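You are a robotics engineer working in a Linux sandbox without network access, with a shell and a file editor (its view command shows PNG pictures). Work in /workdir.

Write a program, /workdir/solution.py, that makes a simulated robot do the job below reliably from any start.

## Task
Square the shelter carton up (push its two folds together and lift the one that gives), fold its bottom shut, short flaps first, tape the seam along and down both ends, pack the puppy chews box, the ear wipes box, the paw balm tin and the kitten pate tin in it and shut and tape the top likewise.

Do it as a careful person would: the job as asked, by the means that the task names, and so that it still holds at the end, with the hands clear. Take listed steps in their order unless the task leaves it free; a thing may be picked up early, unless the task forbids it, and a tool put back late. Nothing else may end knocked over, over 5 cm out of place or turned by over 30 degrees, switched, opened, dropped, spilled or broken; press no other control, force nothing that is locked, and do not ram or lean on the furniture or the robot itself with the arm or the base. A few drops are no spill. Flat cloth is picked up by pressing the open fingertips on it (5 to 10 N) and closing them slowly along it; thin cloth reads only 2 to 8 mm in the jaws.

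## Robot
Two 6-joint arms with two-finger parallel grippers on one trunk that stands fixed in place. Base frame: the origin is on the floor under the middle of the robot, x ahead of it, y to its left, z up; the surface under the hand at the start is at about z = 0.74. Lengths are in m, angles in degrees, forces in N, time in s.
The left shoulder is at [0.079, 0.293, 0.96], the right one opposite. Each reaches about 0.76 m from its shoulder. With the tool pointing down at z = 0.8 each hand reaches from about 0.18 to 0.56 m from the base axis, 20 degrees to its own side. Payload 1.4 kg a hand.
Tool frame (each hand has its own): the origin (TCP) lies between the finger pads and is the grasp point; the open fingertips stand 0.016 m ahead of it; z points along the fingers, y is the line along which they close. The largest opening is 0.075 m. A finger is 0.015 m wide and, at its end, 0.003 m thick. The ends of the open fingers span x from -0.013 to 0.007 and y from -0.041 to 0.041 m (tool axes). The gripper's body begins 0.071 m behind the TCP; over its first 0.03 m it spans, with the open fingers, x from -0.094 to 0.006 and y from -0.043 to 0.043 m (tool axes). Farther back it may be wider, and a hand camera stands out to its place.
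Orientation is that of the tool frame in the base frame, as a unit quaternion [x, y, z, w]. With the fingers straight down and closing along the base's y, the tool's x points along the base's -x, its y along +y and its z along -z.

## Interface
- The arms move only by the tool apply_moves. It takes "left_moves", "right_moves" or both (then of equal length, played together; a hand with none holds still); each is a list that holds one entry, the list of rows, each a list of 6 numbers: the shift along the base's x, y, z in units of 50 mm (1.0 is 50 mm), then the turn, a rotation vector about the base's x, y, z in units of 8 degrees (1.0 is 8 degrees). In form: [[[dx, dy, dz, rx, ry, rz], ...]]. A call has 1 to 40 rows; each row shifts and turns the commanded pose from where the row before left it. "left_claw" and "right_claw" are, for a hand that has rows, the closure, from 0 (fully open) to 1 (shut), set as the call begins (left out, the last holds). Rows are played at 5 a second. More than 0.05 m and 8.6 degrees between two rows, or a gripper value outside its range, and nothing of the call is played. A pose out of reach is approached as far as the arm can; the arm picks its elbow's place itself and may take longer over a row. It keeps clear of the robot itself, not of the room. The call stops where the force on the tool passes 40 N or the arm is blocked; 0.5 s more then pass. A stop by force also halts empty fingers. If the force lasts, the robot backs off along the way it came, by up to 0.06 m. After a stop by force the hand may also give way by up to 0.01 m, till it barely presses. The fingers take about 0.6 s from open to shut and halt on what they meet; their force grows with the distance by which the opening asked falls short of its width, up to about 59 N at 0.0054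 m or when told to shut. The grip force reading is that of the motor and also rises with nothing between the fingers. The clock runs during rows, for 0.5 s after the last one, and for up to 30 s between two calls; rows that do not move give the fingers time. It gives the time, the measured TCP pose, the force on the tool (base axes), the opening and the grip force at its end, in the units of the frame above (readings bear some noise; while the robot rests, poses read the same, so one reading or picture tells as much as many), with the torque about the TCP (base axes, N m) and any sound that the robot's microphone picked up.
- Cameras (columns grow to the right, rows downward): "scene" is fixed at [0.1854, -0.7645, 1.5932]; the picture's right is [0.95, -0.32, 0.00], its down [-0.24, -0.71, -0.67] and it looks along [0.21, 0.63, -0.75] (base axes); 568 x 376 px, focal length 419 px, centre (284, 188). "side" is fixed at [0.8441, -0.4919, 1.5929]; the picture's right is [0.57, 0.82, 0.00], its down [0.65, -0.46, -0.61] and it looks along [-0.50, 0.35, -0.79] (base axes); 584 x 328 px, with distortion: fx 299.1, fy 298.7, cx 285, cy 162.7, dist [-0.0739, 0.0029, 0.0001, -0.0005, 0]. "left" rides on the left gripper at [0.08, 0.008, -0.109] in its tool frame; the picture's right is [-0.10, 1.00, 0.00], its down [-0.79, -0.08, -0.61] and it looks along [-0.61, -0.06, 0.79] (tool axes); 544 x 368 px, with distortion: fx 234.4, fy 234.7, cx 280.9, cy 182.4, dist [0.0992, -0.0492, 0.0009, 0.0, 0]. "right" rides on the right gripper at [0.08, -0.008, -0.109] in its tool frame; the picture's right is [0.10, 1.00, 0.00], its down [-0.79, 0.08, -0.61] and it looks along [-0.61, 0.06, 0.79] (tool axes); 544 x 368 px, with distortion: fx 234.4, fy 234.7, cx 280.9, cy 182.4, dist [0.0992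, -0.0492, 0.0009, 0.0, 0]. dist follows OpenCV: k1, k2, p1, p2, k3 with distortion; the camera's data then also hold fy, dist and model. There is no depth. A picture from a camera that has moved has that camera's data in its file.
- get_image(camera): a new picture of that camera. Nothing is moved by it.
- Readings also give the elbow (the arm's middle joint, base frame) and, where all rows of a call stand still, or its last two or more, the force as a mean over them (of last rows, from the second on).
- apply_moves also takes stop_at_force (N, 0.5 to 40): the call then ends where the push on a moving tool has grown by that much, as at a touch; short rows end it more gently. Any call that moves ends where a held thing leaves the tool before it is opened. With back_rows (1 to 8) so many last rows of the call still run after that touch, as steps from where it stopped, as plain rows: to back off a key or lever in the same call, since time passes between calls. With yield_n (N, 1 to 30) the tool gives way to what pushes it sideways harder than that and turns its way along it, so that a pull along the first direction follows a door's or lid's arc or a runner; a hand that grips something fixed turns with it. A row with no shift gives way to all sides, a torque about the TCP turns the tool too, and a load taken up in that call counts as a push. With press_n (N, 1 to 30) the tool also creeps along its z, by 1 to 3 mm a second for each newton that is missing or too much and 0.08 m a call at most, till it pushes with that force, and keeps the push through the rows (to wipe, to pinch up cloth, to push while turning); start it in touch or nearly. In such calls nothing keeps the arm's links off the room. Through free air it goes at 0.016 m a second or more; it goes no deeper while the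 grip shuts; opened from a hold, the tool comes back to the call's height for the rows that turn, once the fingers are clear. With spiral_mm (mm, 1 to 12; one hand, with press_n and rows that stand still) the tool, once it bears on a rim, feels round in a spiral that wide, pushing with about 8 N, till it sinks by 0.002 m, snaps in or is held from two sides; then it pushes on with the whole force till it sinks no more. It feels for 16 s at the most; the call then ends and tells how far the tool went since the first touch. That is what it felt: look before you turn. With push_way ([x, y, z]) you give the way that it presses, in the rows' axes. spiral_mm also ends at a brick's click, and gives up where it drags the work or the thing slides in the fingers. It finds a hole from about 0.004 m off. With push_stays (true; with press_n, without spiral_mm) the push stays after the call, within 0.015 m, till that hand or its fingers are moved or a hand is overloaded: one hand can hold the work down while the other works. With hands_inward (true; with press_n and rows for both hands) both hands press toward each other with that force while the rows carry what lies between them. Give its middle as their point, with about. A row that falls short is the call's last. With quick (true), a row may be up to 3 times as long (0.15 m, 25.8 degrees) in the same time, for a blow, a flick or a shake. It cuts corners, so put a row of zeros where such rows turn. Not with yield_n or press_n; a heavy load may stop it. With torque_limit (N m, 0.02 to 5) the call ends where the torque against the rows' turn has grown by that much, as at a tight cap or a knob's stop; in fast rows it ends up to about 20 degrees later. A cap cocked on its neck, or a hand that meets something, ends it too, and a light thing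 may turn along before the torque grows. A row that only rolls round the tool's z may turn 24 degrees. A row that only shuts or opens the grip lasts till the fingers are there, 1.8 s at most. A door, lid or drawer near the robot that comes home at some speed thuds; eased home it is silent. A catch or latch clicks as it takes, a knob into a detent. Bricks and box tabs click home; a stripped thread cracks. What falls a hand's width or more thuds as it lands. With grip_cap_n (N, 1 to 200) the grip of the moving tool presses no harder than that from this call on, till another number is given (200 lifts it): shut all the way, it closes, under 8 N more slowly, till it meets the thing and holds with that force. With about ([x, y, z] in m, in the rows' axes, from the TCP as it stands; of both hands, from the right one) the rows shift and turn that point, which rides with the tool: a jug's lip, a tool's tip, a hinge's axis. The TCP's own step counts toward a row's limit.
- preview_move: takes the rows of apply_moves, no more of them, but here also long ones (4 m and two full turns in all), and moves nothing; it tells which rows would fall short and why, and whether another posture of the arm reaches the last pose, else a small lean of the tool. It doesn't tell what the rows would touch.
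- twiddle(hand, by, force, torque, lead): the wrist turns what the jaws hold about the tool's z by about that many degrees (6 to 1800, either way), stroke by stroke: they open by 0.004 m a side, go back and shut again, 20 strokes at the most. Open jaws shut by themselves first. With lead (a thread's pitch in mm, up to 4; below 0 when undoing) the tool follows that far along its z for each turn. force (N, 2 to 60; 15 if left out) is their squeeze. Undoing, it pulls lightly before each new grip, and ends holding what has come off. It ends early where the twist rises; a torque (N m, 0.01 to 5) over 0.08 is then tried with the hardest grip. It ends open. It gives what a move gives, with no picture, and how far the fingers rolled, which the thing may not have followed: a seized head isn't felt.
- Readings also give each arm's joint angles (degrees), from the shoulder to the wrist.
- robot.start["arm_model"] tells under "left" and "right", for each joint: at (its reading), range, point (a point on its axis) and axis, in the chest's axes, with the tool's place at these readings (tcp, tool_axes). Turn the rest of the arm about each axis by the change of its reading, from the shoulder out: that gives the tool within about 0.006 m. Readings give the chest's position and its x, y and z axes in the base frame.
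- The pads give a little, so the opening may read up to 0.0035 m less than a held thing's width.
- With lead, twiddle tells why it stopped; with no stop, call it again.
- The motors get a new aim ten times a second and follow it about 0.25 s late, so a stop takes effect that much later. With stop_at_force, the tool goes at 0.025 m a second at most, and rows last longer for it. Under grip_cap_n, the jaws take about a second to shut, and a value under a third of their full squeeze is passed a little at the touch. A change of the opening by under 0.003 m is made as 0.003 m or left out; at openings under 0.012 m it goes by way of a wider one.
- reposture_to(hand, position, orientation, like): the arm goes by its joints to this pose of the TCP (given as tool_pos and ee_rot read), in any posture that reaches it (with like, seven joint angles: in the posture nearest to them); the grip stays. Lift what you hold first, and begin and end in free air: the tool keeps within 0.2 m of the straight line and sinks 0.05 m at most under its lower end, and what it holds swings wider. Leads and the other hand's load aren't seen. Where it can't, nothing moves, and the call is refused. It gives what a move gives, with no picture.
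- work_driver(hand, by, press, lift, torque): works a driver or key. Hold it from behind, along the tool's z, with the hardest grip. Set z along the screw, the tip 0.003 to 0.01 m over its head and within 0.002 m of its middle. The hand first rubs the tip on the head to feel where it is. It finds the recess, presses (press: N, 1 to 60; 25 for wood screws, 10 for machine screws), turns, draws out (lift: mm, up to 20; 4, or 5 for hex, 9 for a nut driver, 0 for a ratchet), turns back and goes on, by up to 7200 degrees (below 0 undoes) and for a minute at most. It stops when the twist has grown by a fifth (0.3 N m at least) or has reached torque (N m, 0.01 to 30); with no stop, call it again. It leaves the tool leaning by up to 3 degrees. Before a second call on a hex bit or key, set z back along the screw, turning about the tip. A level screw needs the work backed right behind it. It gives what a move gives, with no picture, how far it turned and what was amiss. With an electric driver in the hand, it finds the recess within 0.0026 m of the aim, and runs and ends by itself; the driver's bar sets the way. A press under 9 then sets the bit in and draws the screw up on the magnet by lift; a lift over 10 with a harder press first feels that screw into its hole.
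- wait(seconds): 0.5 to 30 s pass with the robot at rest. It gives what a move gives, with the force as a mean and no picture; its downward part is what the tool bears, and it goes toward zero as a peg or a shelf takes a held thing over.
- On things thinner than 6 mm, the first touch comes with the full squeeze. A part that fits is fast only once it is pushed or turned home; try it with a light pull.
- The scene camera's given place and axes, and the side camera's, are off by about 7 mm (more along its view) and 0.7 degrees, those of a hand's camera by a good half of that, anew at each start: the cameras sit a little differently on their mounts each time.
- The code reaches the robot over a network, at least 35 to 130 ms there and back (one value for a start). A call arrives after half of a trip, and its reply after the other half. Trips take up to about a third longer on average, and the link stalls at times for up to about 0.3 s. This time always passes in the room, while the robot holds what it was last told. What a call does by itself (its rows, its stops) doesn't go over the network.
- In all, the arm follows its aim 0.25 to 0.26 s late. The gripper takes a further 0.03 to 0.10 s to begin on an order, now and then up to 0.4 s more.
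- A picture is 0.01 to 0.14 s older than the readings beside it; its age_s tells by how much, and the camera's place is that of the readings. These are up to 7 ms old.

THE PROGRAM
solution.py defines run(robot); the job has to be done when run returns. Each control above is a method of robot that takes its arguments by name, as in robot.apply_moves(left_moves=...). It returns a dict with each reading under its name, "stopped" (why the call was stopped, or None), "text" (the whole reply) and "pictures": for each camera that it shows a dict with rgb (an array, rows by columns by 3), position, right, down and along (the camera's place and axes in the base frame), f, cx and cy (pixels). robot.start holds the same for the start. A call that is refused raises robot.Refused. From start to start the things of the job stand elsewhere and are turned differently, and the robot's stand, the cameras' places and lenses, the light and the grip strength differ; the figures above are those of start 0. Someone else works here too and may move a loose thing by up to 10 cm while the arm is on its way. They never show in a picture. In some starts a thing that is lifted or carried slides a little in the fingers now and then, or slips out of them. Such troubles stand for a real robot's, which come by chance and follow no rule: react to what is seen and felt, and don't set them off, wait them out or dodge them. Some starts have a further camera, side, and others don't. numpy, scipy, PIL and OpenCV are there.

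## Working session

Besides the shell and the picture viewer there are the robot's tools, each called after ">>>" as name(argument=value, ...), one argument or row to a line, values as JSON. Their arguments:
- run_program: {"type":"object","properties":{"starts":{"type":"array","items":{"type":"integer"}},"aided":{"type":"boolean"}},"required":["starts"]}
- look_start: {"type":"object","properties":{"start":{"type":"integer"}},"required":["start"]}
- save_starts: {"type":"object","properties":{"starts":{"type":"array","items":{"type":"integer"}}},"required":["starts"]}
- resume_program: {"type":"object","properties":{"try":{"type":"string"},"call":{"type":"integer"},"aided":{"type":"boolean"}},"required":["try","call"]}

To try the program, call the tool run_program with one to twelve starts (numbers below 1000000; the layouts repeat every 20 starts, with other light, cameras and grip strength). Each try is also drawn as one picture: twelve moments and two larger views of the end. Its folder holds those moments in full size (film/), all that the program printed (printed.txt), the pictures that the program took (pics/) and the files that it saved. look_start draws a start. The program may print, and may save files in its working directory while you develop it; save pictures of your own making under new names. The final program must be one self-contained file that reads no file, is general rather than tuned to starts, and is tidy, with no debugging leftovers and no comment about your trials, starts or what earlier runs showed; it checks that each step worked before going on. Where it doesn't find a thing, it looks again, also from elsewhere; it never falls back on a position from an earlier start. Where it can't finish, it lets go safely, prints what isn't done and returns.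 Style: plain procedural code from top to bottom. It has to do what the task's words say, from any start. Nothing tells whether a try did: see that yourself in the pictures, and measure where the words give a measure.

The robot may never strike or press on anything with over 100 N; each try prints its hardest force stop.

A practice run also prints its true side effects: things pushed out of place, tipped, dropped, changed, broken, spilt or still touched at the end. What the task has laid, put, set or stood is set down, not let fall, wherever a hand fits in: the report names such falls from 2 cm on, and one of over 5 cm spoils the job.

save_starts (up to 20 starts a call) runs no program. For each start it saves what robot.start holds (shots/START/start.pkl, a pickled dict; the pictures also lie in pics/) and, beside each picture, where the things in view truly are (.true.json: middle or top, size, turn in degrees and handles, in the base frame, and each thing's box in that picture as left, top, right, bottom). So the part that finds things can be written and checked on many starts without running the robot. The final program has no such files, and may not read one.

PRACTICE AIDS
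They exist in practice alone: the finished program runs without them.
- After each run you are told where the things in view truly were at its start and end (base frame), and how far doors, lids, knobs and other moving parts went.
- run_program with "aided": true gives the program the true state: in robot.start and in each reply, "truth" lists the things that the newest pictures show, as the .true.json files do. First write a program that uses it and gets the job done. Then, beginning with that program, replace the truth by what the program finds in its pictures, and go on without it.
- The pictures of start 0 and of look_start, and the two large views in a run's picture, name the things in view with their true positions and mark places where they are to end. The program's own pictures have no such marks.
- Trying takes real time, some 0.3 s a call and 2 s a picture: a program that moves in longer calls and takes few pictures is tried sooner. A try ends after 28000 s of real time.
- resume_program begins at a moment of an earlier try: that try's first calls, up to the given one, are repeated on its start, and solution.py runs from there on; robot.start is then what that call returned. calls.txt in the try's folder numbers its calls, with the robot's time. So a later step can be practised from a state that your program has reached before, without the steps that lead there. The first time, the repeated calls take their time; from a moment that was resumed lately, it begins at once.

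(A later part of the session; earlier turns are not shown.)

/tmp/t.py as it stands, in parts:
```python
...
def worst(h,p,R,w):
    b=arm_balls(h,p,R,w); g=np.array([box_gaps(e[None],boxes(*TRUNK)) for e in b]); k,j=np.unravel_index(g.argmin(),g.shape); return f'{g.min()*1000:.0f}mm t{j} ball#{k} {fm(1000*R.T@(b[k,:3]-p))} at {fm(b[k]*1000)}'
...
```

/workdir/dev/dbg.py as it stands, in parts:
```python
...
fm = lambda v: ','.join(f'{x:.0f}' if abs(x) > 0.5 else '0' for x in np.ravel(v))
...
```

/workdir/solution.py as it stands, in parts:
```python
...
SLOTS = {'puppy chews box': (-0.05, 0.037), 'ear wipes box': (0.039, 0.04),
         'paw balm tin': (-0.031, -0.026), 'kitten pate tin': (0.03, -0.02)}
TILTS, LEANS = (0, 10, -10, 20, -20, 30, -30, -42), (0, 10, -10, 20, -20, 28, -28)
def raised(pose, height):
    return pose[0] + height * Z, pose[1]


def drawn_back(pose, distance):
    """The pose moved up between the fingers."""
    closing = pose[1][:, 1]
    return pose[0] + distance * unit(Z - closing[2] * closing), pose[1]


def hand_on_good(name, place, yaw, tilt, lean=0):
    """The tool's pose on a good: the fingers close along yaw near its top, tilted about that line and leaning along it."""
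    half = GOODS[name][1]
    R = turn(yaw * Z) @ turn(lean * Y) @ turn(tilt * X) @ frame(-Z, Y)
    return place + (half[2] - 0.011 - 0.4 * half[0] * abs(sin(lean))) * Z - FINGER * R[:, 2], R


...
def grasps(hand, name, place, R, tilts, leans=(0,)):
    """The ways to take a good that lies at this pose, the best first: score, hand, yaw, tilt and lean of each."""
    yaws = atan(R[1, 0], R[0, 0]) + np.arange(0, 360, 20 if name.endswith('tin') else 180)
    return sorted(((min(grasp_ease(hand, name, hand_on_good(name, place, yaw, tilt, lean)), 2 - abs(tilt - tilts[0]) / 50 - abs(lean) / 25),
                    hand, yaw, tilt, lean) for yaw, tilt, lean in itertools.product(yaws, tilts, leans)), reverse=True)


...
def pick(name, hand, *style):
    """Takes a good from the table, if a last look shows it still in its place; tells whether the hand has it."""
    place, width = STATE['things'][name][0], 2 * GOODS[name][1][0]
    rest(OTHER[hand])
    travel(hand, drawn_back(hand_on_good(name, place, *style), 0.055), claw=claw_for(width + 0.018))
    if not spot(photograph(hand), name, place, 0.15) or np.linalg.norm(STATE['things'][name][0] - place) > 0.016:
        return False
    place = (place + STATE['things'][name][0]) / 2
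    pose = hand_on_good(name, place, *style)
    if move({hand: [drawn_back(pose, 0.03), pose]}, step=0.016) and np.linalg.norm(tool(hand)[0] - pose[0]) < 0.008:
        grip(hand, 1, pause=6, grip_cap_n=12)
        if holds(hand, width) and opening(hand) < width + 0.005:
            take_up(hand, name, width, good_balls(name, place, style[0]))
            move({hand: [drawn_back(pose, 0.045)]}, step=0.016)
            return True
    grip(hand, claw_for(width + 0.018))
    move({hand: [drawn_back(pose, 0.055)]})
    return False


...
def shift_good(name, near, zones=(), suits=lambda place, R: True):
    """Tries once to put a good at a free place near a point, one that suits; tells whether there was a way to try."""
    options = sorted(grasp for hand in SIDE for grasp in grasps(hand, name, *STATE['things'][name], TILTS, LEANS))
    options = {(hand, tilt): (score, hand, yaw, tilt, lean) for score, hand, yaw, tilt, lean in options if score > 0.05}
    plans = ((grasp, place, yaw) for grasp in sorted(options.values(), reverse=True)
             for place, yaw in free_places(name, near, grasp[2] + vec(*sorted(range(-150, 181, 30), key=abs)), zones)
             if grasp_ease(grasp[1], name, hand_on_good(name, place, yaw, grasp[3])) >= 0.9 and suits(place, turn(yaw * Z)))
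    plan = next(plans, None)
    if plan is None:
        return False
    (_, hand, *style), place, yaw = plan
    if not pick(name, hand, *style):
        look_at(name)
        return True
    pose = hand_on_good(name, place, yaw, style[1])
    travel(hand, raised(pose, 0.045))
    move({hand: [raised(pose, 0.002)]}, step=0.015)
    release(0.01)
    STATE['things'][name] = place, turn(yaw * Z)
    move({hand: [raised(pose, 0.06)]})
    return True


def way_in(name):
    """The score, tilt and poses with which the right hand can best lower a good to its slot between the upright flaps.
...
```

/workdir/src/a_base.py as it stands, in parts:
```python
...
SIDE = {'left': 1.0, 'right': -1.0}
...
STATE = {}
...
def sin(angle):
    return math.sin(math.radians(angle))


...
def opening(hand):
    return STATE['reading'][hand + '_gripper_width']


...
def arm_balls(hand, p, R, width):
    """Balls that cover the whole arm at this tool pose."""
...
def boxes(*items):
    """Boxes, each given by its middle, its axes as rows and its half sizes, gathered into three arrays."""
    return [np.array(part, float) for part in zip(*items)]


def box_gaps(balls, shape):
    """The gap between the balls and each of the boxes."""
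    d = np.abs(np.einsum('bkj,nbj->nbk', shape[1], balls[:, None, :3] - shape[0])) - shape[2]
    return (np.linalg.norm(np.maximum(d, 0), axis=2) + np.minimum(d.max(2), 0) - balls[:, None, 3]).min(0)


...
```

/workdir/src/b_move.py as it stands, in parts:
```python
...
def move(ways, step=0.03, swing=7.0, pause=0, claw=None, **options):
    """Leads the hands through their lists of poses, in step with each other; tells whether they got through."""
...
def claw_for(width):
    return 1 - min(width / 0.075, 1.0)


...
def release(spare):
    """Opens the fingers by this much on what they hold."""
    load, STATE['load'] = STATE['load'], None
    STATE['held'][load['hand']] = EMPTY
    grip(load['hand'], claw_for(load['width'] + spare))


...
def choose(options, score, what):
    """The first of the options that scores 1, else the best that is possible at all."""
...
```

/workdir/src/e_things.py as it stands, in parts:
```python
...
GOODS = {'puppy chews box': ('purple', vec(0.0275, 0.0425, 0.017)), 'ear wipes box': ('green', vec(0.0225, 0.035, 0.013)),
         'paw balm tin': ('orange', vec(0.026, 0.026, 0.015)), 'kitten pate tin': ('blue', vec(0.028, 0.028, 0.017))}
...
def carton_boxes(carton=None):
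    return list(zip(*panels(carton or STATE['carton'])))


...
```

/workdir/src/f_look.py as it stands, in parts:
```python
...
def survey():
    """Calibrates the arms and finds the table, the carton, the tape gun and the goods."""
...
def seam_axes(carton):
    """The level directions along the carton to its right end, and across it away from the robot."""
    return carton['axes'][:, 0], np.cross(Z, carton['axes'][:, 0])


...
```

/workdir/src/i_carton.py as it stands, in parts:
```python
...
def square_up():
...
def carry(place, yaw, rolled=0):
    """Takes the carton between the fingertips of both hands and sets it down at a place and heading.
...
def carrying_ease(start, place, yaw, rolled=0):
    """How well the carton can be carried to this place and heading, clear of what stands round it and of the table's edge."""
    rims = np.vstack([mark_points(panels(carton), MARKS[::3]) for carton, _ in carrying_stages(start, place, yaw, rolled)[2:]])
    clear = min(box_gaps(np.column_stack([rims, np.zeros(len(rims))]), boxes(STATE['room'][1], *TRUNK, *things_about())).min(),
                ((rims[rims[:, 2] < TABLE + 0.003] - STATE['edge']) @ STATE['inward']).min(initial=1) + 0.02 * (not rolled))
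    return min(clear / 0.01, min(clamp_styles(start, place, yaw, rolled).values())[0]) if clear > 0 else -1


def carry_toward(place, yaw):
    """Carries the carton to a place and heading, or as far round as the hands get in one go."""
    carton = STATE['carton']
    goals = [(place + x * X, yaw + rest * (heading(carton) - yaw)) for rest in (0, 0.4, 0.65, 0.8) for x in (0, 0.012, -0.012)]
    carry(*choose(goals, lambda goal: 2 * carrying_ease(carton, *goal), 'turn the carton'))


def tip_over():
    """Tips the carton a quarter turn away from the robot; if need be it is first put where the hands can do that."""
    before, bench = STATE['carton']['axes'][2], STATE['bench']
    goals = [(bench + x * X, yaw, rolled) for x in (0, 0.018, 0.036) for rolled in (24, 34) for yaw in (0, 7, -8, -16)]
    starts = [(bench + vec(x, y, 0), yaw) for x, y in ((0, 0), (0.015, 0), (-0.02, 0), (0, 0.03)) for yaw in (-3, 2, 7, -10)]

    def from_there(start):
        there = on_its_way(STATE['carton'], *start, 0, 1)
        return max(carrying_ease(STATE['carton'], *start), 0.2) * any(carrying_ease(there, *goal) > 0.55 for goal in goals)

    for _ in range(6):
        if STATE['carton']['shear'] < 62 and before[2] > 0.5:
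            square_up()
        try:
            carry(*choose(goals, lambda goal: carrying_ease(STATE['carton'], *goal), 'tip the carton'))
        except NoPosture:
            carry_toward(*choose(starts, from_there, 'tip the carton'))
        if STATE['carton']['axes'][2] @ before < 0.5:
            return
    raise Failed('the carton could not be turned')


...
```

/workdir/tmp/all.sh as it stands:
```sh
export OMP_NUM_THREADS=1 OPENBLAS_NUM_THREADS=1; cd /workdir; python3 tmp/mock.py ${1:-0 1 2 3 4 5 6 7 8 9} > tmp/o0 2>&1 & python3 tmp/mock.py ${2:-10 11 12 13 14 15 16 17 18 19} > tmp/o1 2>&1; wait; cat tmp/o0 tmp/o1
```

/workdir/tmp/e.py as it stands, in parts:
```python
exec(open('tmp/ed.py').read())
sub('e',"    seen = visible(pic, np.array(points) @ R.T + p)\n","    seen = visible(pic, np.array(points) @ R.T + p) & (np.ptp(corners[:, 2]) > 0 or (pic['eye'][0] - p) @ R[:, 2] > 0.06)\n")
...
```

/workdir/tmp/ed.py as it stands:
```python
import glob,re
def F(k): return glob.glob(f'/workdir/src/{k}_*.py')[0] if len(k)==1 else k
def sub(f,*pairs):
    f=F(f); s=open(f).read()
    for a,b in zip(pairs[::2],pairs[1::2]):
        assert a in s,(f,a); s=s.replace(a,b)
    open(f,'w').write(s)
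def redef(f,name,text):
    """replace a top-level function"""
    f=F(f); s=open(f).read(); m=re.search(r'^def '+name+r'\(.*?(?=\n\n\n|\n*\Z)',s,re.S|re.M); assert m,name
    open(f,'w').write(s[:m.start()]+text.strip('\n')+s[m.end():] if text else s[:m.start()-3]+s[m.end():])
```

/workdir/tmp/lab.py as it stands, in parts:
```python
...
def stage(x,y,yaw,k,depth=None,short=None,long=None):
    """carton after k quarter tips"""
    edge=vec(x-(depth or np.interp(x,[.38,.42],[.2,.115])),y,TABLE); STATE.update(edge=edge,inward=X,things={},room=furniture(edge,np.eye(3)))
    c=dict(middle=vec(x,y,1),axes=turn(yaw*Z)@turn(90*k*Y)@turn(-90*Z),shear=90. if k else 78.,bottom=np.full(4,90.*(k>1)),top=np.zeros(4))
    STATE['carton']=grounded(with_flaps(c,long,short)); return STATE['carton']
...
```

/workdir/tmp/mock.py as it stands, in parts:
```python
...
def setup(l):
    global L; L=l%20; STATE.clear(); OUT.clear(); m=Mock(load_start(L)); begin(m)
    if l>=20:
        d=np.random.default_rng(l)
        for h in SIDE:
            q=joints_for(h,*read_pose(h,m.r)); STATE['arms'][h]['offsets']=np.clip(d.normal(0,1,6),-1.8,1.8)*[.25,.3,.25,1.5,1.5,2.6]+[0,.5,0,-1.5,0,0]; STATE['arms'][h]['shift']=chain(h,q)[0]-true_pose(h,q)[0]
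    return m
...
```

```bash
cd /workdir && python3 - <<'E'
exec(open('tmp/ed.py').read())
sub('i',"""    for _ in range(6):
        if STATE['carton']['shear'] < 62 and before[2] > 0.5:
            square_up()
        try:
            carry(*choose(goals, lambda goal: carrying_ease(STATE['carton'], *goal), 'tip the carton'))
        except NoPosture:
            carry_toward(*choose(starts, from_there, 'tip the carton'))
""","""    for spare in (0.5, 0.3, 0, 0, 0, 0, 0):
        if STATE['carton']['shear'] < 62 and before[2] > 0.5:
            square_up()
        try:
            carry(*choose(goals, lambda goal: (carrying_ease(STATE['carton'], *goal) - spare) / (1 - spare), 'tip the carton'))
        except NoPosture:
            with contextlib.suppress(NoPosture):
                carry_toward(*choose(starts, from_there, 'tip the carton'))
""")
E
cat src/e_things.py | head -60; cat > tmp/t1.py <<'E'
exec(open('/workdir/tmp/lab.py').read())
for l in range(20):
    setup(l); survey(); o=[]
    for n in GOODS:
        p,R=STATE['things'][n]
        g=max(g for h in SIDE for g in grasps(h,n,p,R,TILTS,LEANS if p[0]<.25 else (0,))[:1])
        if g[0]<1.2 or g[4]: o.append(f'{n.split()[1]} {fm(p[:2]*1000)} {g[0]:.1f} {g[1]} t{g[3]} l{g[4]}')
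    if o: print(l,*o,sep=' | ')
E
python3 tmp/t1.py
```

```text
# ---------------------------------------------------------------- the goods and the tape gun

GOODS = {'puppy chews box': ('purple', vec(0.0275, 0.0425, 0.017)), 'ear wipes box': ('green', vec(0.0225, 0.035, 0.013)),
         'paw balm tin': ('orange', vec(0.026, 0.026, 0.015)), 'kitten pate tin': ('blue', vec(0.028, 0.028, 0.017))}
# The far left of the table holds other people's things.
CLUTTER = ((0.5, 0.785, TABLE), np.eye(3), (0.5, 0.5, 0.085))
GUN = 'tape gun'
# The gun's x runs from its handle to its roller, y to the side of the roll and z along the roll's axle.
GUN_HEIGHT, HANDLE_WIDTH, ROLLER_RADIUS = 0.029, 0.022, 0.012
HANDLE, ROLL, ROLLER = vec(-0.052, -0.0173, 0.001), vec(0.033, 0.0085, 0), vec(0.1415, -0.044, 0)
GUN_BALLS = np.vstack([balls_along((-0.14, -0.0173, 0), (-0.02, -0.0173, 0), 0.017, 0.017, 6),
                       [(*(ROLL + [0.032 * cos(a), 0.032 * sin(a), z]), 0.023) for a in range(0, 360, 45) for z in (-0.007, 0.007)],
                       balls_along((0.09, -0.03, 0), (0.13, -0.035, 0), 0.022, 0.022, 2)])


def coloured_parts(name):
    """The convex parts by which a thing is recognised: their colours and corners."""
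    if name == GUN:
        grip_middle = vec(-0.088, -0.0173, 0)
        handle = np.vstack([block(vec(0.064, 0.011, 0.012), grip_middle), block(vec(0.064, 0.007, 0.016), grip_middle)])
        return [('red', drum(0.038, [0.025], ROLL)), ('red', handle)]
    colour, half = GOODS[name]
    return [(colour, drum(half[0], (-half[2], half[2])) if name.endswith('tin') else block(half))]


def match_part(pic, colour, corners, p, R, reach):
    """Points on a part's outline, the pixels near them where its colour ends, the outward normals, and how many were tried."""
    pixels = project(pic, corners @ R.T + p)
    ring = cv2.convexHull(pixels.astype(np.float32), returnPoints=False)[:, 0]
    points, normals = [], []
    for a, b in zip(ring, np.roll(ring, -1)):
        count = 1 + int(np.linalg.norm(corners[b] - corners[a]) / 0.004)
        points += [corners[a] + (corners[b] - corners[a]) * (k + 0.5) / count for k in range(count)]
        normals += [unit((pixels[b] - pixels[a])[::-1] * [1, -1] + 1e-9)] * count
    seen = visible(pic, np.array(points) @ R.T + p) & (np.ptp(corners[:, 2]) > 0 or (pic['eye'][0] - p) @ R[:, 2] > 0.06)
    points, normals = np.array(points)[seen], np.array(normals)[seen]
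    if not seen.any():
        return points, normals, normals, 0
    pixels, steps = project(pic, points @ R.T + p), np.arange(-reach, reach + 0.1, 0.5)
    coloured = sample(colour_mask(pic, colour, pale=True).astype(np.float32), pixels[:, None] + steps[:, None] * normals[:, None]) > 0.5
    ends = np.where(coloured, steps + 0.25, -np.inf).max(1)
    found = np.abs(ends) < reach
    return points[found], pixels[found] + ends[found, None] * normals[found], normals[found], len(points)


def fit_parts(pics, name, p, R, spread):
    """Fits a thing's pose to its outline in the pictures; also tells how many of the outline's points agree, and what share."""
    def misfit(x):
        place, axes = nudged(p, R, x)
        return np.concatenate([((project(pic, points @ axes.T + place) - pixels) * normals).sum(1)
                               for pic, (points, pixels, normals, _) in matches]) * 4 / reach

    x = np.zeros(6)
    for reach in (16, 12, 8, 6, 4):
        matches = [(pic, match_part(pic, *part, *nudged(p, R, x), reach)) for pic in pics for part in coloured_parts(name)]
        x = solve(misfit, x, spread, 3, trust=0.5)
    agree = np.sum(np.abs(misfit(x)) < 2)
    return nudged(p, R, x), agree, agree / (1 + sum(match[3] for _, match in matches))
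4 | wipes 491,192 0.6 left t-42 l0
6 | balm 203,237 1.0 left t30 l10
8 | chews 199,58 0.5 left t20 l-28
12 | pate 629,2 1.2 right t-42 l0
14 | wipes 577,186 -1.4 right t20 l0
```

```bash
cd /workdir && python3 - <<'E'
exec(open('tmp/ed.py').read())
sub('g',"opening(hand) < width + 0.005:","opening(hand) < width + 0.005 + 0.02 * abs(sin(style[2])):",
"hand_on_good(name, place, yaw, grasp[3])) >= 0.9","hand_on_good(name, place, yaw, *grasp[3:])) >= 0.9",
"pose = hand_on_good(name, place, yaw, style[1])","pose = hand_on_good(name, place, yaw, *style[1:])",
"    move({hand: [raised(pose, 0.06)]})\n    return True","    move({hand: [drawn_back(pose, 0.06)]})\n    return True")
sub('b',"claw_for(load['width'] + spare)","claw_for(max(load['width'], opening(load['hand'])) + spare)")
E
time sh tmp/all.sh "28 34 46" "48 24 32"
```

```text
28 x36 S0,-15,32 b p T0 C32+0 C-3 T0+2 T0 c! b c C32+0
34 x41 S0,-15,38 T0 C38+0 T7+2 T0 c w p C38+0
46 x35 B0.9 B0.6 S15,-40,31 c p T-8 C31+2 C-3 T0+2 T0 c w b C31+2
48 x36 S15,-40,32 b p T0 C32+2 C-3 T0+2 T0 c! b c C32+2
24 x41 S0,-15,38 c p T0 C38+0 T7 T0 w p C38+0
32 x44 S0,-15,40 c T0 C40+0 T0+4 T0 w b p C40+0
real	3m14.373s
user	6m10.055s
sys	0m2.896s
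```

```bash
cd /workdir && cat > tmp/t1.py <<'E'
exec(open('/workdir/tmp/lab.py').read())
def info(n):
    s,t,way=way_in(n); half=GOODS[n][1]; walls=boxes(*carton_boxes()); worst=None
    for i,pose in enumerate(way[1:]):
        b=arm_balls('right',*pose,2*half[0]+.004); g=np.array([box_gaps(e[None],walls) for e in b]); k,j=np.unravel_index(g.argmin(),g.shape)
        if worst is None or g.min()<worst[0]: worst=(g.min(),i,j,fm(1000*pose[1].T@(b[k,:3]-pose[0])))
    R=way[-1][1]; al,ac=seam_axes(STATE['carton'])
    return f'{s:.2f} t{t} cam{"R" if R[:,0]@al>0 else "L"} g{worst[0]*1000:.0f} #{worst[1]} w{worst[2]} b{worst[3]}'
for x in map(float,sys.argv[1:]):
    stage(x,-.17,0,3)
    for n in GOODS: print(x,n.split()[1],info(n))
    for n,slots in (('paw balm tin',[(-.04,-.026),(-.04,-.018)]),('kitten pate tin',[(.04,-.02),(.04,-.014)])):
        old=SLOTS[n]
        for s in slots: SLOTS[n]=s; print('   ',s,info(n))
        SLOTS[n]=old
E
export OMP_NUM_THREADS=1; python3 tmp/t1.py .36 > tmp/o0 & python3 tmp/t1.py .45 > tmp/o1; wait; cat tmp/o0 tmp/o1; grep -n "def carton_boxes" -A12 src/*.py | cut -d- -f3- | cut -c1-170
```

```text
0.36 chews 0.79 t24 camL g6 #2 w0 b-80,52,-64
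0.36 wipes 0.72 t-18 camL g7 #2 w8 b85,0,-118
0.36 balm 0.59 t-12 camR g2 #2 w8 b-80,50,-64
0.36 pate 0.55 t-12 camL g1 #2 w5 b-5,-52,-63
    (-0.04, -0.026) 0.58 t-18 camR g2 #2 w5 b-5,50,-63
    (-0.04, -0.018) 0.74 t-18 camR g5 #2 w5 b-5,50,-63
    (0.04, -0.02) 0.45 t-18 camR g-1 #2 w11 b40,0,-122
    (0.04, -0.014) 0.50 t-18 camL g-0 #2 w5 b-5,-52,-63
0.45 chews 0.79 t24 camL g6 #2 w0 b-80,52,-64
0.45 wipes 0.84 t-18 camL g7 #2 w8 b85,0,-118
0.45 balm 0.56 t-12 camR g1 #2 w2 b-86,-53,-166
0.45 pate 0.55 t-12 camL g1 #2 w5 b-5,-52,-63
    (-0.04, -0.026) 0.58 t-18 camR g2 #2 w5 b-5,50,-63
    (-0.04, -0.018) 0.74 t-18 camR g5 #2 w5 b-5,50,-63
    (0.04, -0.02) 0.47 t-18 camL g-1 #2 w2 b-26,65,-166
    (0.04, -0.014) 0.53 t-18 camL g1 #2 w2 b-35,67,-166
src/e_things.py:114:def carton_boxes(carton=None):
    return list(zip(*panels(carton or STATE['carton'])))


def obstacles():
    """What a travelling hand keeps clear of."""
    return [*TRUNK, *STATE['room'], CLUTTER, *things_about(), *carton_boxes()]
```

```bash
cd /workdir && python3 - <<'E'
exec(open('tmp/ed.py').read())
sub('g',"(-0.031, -0.026)","(-0.04, -0.025)")
E
cp -r src bak/src_08; python3 build.py 20; cat dev/dbg.py | cut -c1-260; cat tmp/s.sh
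```

```text
# ================================================================ DEBUG LAYER (dev builds only)
import pickle, base64, sys, time, traceback
np.set_printoptions(precision=4, suppress=True, linewidth=200)
fm = lambda v: ','.join(f'{x:.0f}' if abs(x) > 0.5 else '0' for x in np.ravel(v))
DBG = dict(n=0, tr={}, now={})
def log(*a, f='log.txt'):
    with open(f, 'a') as o: print(*a, file=o)
def note(*a):
    log(*a, f='sum.txt'); log('##', *a)
def short(t): return t['name'].replace('shelter carton ', '')
def true_carton(tr):
    th = [tr[n]['now'] if n != 'back wall' else 180 - tr[n]['now'] for n in ('left wall', 'right wall', 'back wall') if n in tr]
    if not th: return None
    names = ['front', 'back', 'left', 'right']
    c = dict(middle=0 * Z, axes=np.eye(3), shear=th[0], **{e: np.array([(tr.get(f'{w} {e} flap') or DBG['tr'].get(f'{w} {e} flap') or {'now': 0})['now'] for w in names], float) for e in ('bottom', 'top')})
    mids = panels(c)[0]; A = []; B = []
    for i, w in enumerate(names):
        for j, n in enumerate(('shelter carton' if w == 'front' else w + ' wall', w + ' bottom flap', w + ' top flap')):
            if n in tr: A.append(mids[3 * i + j]); B.append(tr[n]['centre'])
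    if len(A) < 3: return None
    A = np.array(A); B = np.array(B)
    if np.linalg.svd(A - A.mean(0))[1][1] < 0.03: return None
    R = Rotation.align_vectors(B - B.mean(0), A - A.mean(0))[0].as_matrix()
    return dict(c, middle=B.mean(0) - R @ A.mean(0), axes=R)
def show_carton(c):
    R = c['axes']; f = np.cross(Z, R[:, 0])
    return f"C {fm(c['middle'] * 1000)} y{heading(c):.0f} p{atan(R[2, 1], R[:, 1] @ f):.0f} r{np.degrees(np.arcsin(R[2, 0])):.0f} s{c['shear']:.0f} b{fm(c['bottom'])} t{fm(c['top'])}"
def caller():
    names = [f.name for f in traceback.extract_stack()[:-2] if f.name not in ('move', 'together', 'g', 'grip', 'roll', 'play', '<genexpr>')]
    return names[-1]
def caller2(): return [f.name for f in traceback.extract_stack()[:-3] if f.name not in ('move', 'together', 'g', 'grip', 'roll', '<listcomp>', 'play', '<genexpr>')][-1]
pick0 = pick
def pick(name, *a):
    DBG.update(name=name, picking=1); r = pick0(name, *a); DBG['picking'] = 0
    (log if r else note)(f"   {DBG['n']} pick {name.split()[1]} {a[0]} {fm(a[1:])} {r}"); return r
class Proxy:
    def __init__(s, r): s.r = r; s.start = r.start; s.Refused = r.Refused; s.keep(r.start)
    def keep(s, r):
        DBG['now'] = {short(t): t for t in r.get('truth') or []}
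        for n in (*GOODS, 'red tape gun'):
            if n in DBG['now'] and 'arms' in STATE and 'left_tool_pos' in r:
                q = np.array(DBG['now'][n]['centre']); hs = [STATE['load']['hand']] if STATE.get('load') and n.endswith(STATE['load']['name']) else []
                if hs:
                    p, R = true_pose(hs[0], joints_for(hs[0], *read_pose(hs[0], r))); q = R.T @ (q - p)
                was = DBG.setdefault('rel', {}).get(n)
                if not was or was[0] != hs or DBG.get('picking'): DBG['rel'][n] = hs, q
                elif np.linalg.norm(q - was[1]) > 0.011: (log if (caller2() == 'release' and np.linalg.norm(q - was[1]) < 0.022) or ('gun' in n and hs and np.linalg.norm(q - was[1]) < 0.016) or (not hs and n in GOODS and n not in STATE['things']) else note)(f"
        DBG['tr'].update(DBG['now']); c = true_carton(DBG['now']); o = DBG.get('carton')
        if c and o and caller2() in ('travel', 'pack', 'release', 'photograph', 'take_gun', 'lay_gun', 'pick') and (np.linalg.norm(c['middle'] - o['middle']) > 0.006 or abs(heading(c) - heading(o)) > 3): note(f"   *{DBG['n']} {caller2()} carton moved {fm((c['m
        if c: DBG['carton'] = c
        return c
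    def apply_moves(s, **k):
        r = s.r.apply_moves(**k); DBG['n'] += 1; c = s.keep(r); o = f"{DBG['n']} {caller()}"
        for h in SIDE:
            if h + '_moves' in k:
                p, R = true_pose(h, joints_for(h, *read_pose(h, r)))
                o += f" |{h[0]} {fm((p + FINGER * R[:, 2]) * 1000)} F{fm(r[h + '_contact_force'])}" + (f" w{r[h + '_gripper_width'] * 1000:.0f}" if h + '_claw' in k else '')
        if c and show_carton(c) != DBG.get('said'): DBG['said'] = show_carton(c); o += ' | ' + DBG['said']
        log(o)
        odd = {a: b for a, b in r.items() if b and a not in ('text', 'clock', 'truth', 'pictures') and not a.startswith(('left_', 'right_', 'chest', 'left joints', 'right joints', 'stops so far', 'stopped in'))}
        if odd:
            text = ' '.join(f'{a}: {b}'[:70] for a, b in odd.items())
            (log if list(odd) == ['heard'] and set(text[7:].split(', ')) <= {'rip', 'snap'} else note)(f"   !{DBG['n']} {caller()} {text}")
        with open('trace.pkl', 'ab') as f: pickle.dump(dict(n=DBG['n'], k=k, r={a: b for a, b in r.items() if a not in ('pictures', 'text')}), f)
        return r
    def get_image(s, **k):
        r = s.r.get_image(**k); DBG['n'] += 1; s.keep(r); return r
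def spy(name, show):
    f = globals()[name]
    def g(*a, **k):
        r = f(*a, **k); t = show(r, *a)
        if t: note(f"   {DBG['n']} {t}")
        return r
    globals()[name] = g
recover0 = recover_load
def recover_load(): note(f"   {DBG['n']} SLIPPED {STATE['load']['name']}"); recover0()
check0 = check_carton
def check_carton(*a):
    try: check0(*a); DBG.pop('share', 0)
    except Displaced: note(f"   {DBG['n']} DISPLACED {DBG.pop('share', 0):.2f}"); raise
def plain_state(): return {k: v for k, v in STATE.items() if k not in ('robot', 'reading', 'last look')}
def keep_pic(pic, *a):
    pickle.dump(dict(pic={k: v for k, v in pic.items() if k not in ('rgb', 'warm', 'light', 'green')}, state=plain_state(), tr=DBG['tr'], carton=DBG.get('carton'),
                     reading={a: b for a, b in STATE['reading'].items() if a not in ('pictures', 'text', 'truth')}), open(f"s{DBG['n']:03d}_{pic['name']}.pkl", 'wb'))
    cv2.imwrite(f"s{DBG['n']:03d}_{pic['name']}.png", pic['rgb'][..., ::-1])
def keep_state(*a):
    with open('states.pkl', 'ab') as f: pickle.dump((DBG['n'], None, plain_state()), f)
def say_spot(r, pics, name, near, within):
    if within == 0.14 and not r: return
    t = DBG['tr'].get('red tape gun' if name == GUN else name)
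    if not r: return f'spot {name} FAILED'
    p, R = STATE['things'][name]
    if not t: return f'spot {name.split()[1]} {r:.2f} {fm(p[:2] * 1000)}'
    e = (p - t['centre'])[:2] * 1000; a = 0 if name.endswith('tin') else wrap(atan(R[1, 0], R[0, 0]) - t['yaw'], 90)
    text = f"spot {name.split()[1]} {r:.2f} err {fm(e)} a{a:.0f}"
    if r < 0.6 or np.abs(e).max() > 9 or abs(a) > 5: return text
    log('##', text)
def say_carton(c, *a):
    t = DBG.get('carton'); end = upper_end(c)
    if not t: return f"look {DBG.get('share', 0):.2f} " + show_carton(c)
    sh = DBG.pop('share', 0); text = f"look {sh:.2f} err {fm((c['middle'] - t['middle']) * 1000)} y{heading(c) - heading(t):.0f} s{c['shear'] - t['shear']:.0f} f{fm(c[end] - t[end])} TRUE {show_carton(t)}"
    if not a and not sh: return text.split(' y')[0]
    if sh < 0.6 or np.abs(c['middle'] - t['middle']).max() > 0.008 or abs(heading(c) - heading(t)) > 3 or abs(c['shear'] - t['shear']) > 4: return text
    log('##', text)
spy('prepared', keep_pic); spy('move', keep_state); spy('spot', say_spot); spy('look_at_carton', say_carton)
spy('bare_spots', lambda r, *a: r and f'bare {r}'); spy('in_carton', lambda r, n: not r and 'not seen in carton')
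spy('fit_carton', lambda r, *a: DBG.update(share=max(r[1], DBG.get('share', 0))))
spy('calibrate', lambda r, *a: f'calibrated {r:.2f} ' + say_carton(STATE['carton']))
def gun_off(p, R, t):
    """true minus believed: along the gun at its middle; sideways at handle, middle, roller"""
    c, h = R.T @ (t['centre'] - p), R.T @ (t['handles'][0] - p)
    return vec(c[0], c[1], h[2], c[2], c[2] + (c[2] - h[2]) * 0.1415 / (c[0] - h[0])) * 1000
gauge0 = gauge_gun
def gauge_gun():
    was = gun_in_hand(); gauge0(); t = DBG['tr']['red tape gun']; note(f"   {DBG['n']} gauge {fm(gun_off(*was, t))} -> {fm(gun_off(*gun_in_hand(), t))}")
def say_roller(e, right, up):
    t, c = DBG['now'].get('red tape gun'), DBG.get('carton'); p, R = gun_in_hand()
    if t and c and 'handles' in t:
        o = gun_off(p, R, t); q = p + R @ (ROLLER + o[[0, 1, 4]] / 1000)
        log(f"##    roller {fm(vec(right, up) * 1000)} err {fm(e * 1000)} true {fm(np.array([*seam_axes(c), Z]) @ (q - seam_point(c, right, 0, up)) * 1000)} trim {fm(STATE['trim'] * 1000)} felt {fm(STATE['felt'] * 1000)}")
spy('roller_error', say_roller)
FIRST, LAST, RESUME, EXTRA = 0, 99, None, None
def run(robot):
    robot = Proxy(robot)
    if RESUME:
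        options = pickle.loads(base64.b64decode(RESUME))
        _, DBG['n'], state = min(options, key=lambda o: abs(o[0] - robot.start['clock'])); STATE.update(state, robot=robot, reading=robot.start); STATE.setdefault('doubt', dict(left=0, right=0)); STATE.setdefault('load', dict(hand='right', name=GUN, width=0.02
    else: begin(robot)
    try:
        for k, (name, f) in list(enumerate(job()))[FIRST:LAST + 1]:
            with open('states.pkl', 'ab') as o: pickle.dump((DBG['n'], k, plain_state()), o)
            log(f"## {k} {name} @{DBG['n']} t{STATE['reading']['clock']:.0f}"); print(f"[{k}@{DBG['n']}]", end='', file=open('sum.txt', 'a')); attempt(f)
        with open('states.pkl', 'ab') as o: pickle.dump((DBG['n'], LAST + 1, plain_state()), o)
        if EXTRA: EXTRA()
        note(f"END @{DBG['n']} t{STATE['reading']['clock']:.0f}")
    except Exception as e:
        note(f"FAIL @{DBG['n']} {e!r} " + '<'.join(x.name + ':' + str(x.lineno) for x in traceback.extract_tb(e.__traceback__)[-1:0:-1] if x.name != 'g'))
#!/bin/bash
# summaries of a run (default: the latest)
cd /workdir; n=${1:-$(ls runs | tail -1 | cut -c1-3)}; for d in runs/${n/_/_start}*; do echo "== $d"; tail -${2:-60} $d/sum.txt; done
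```

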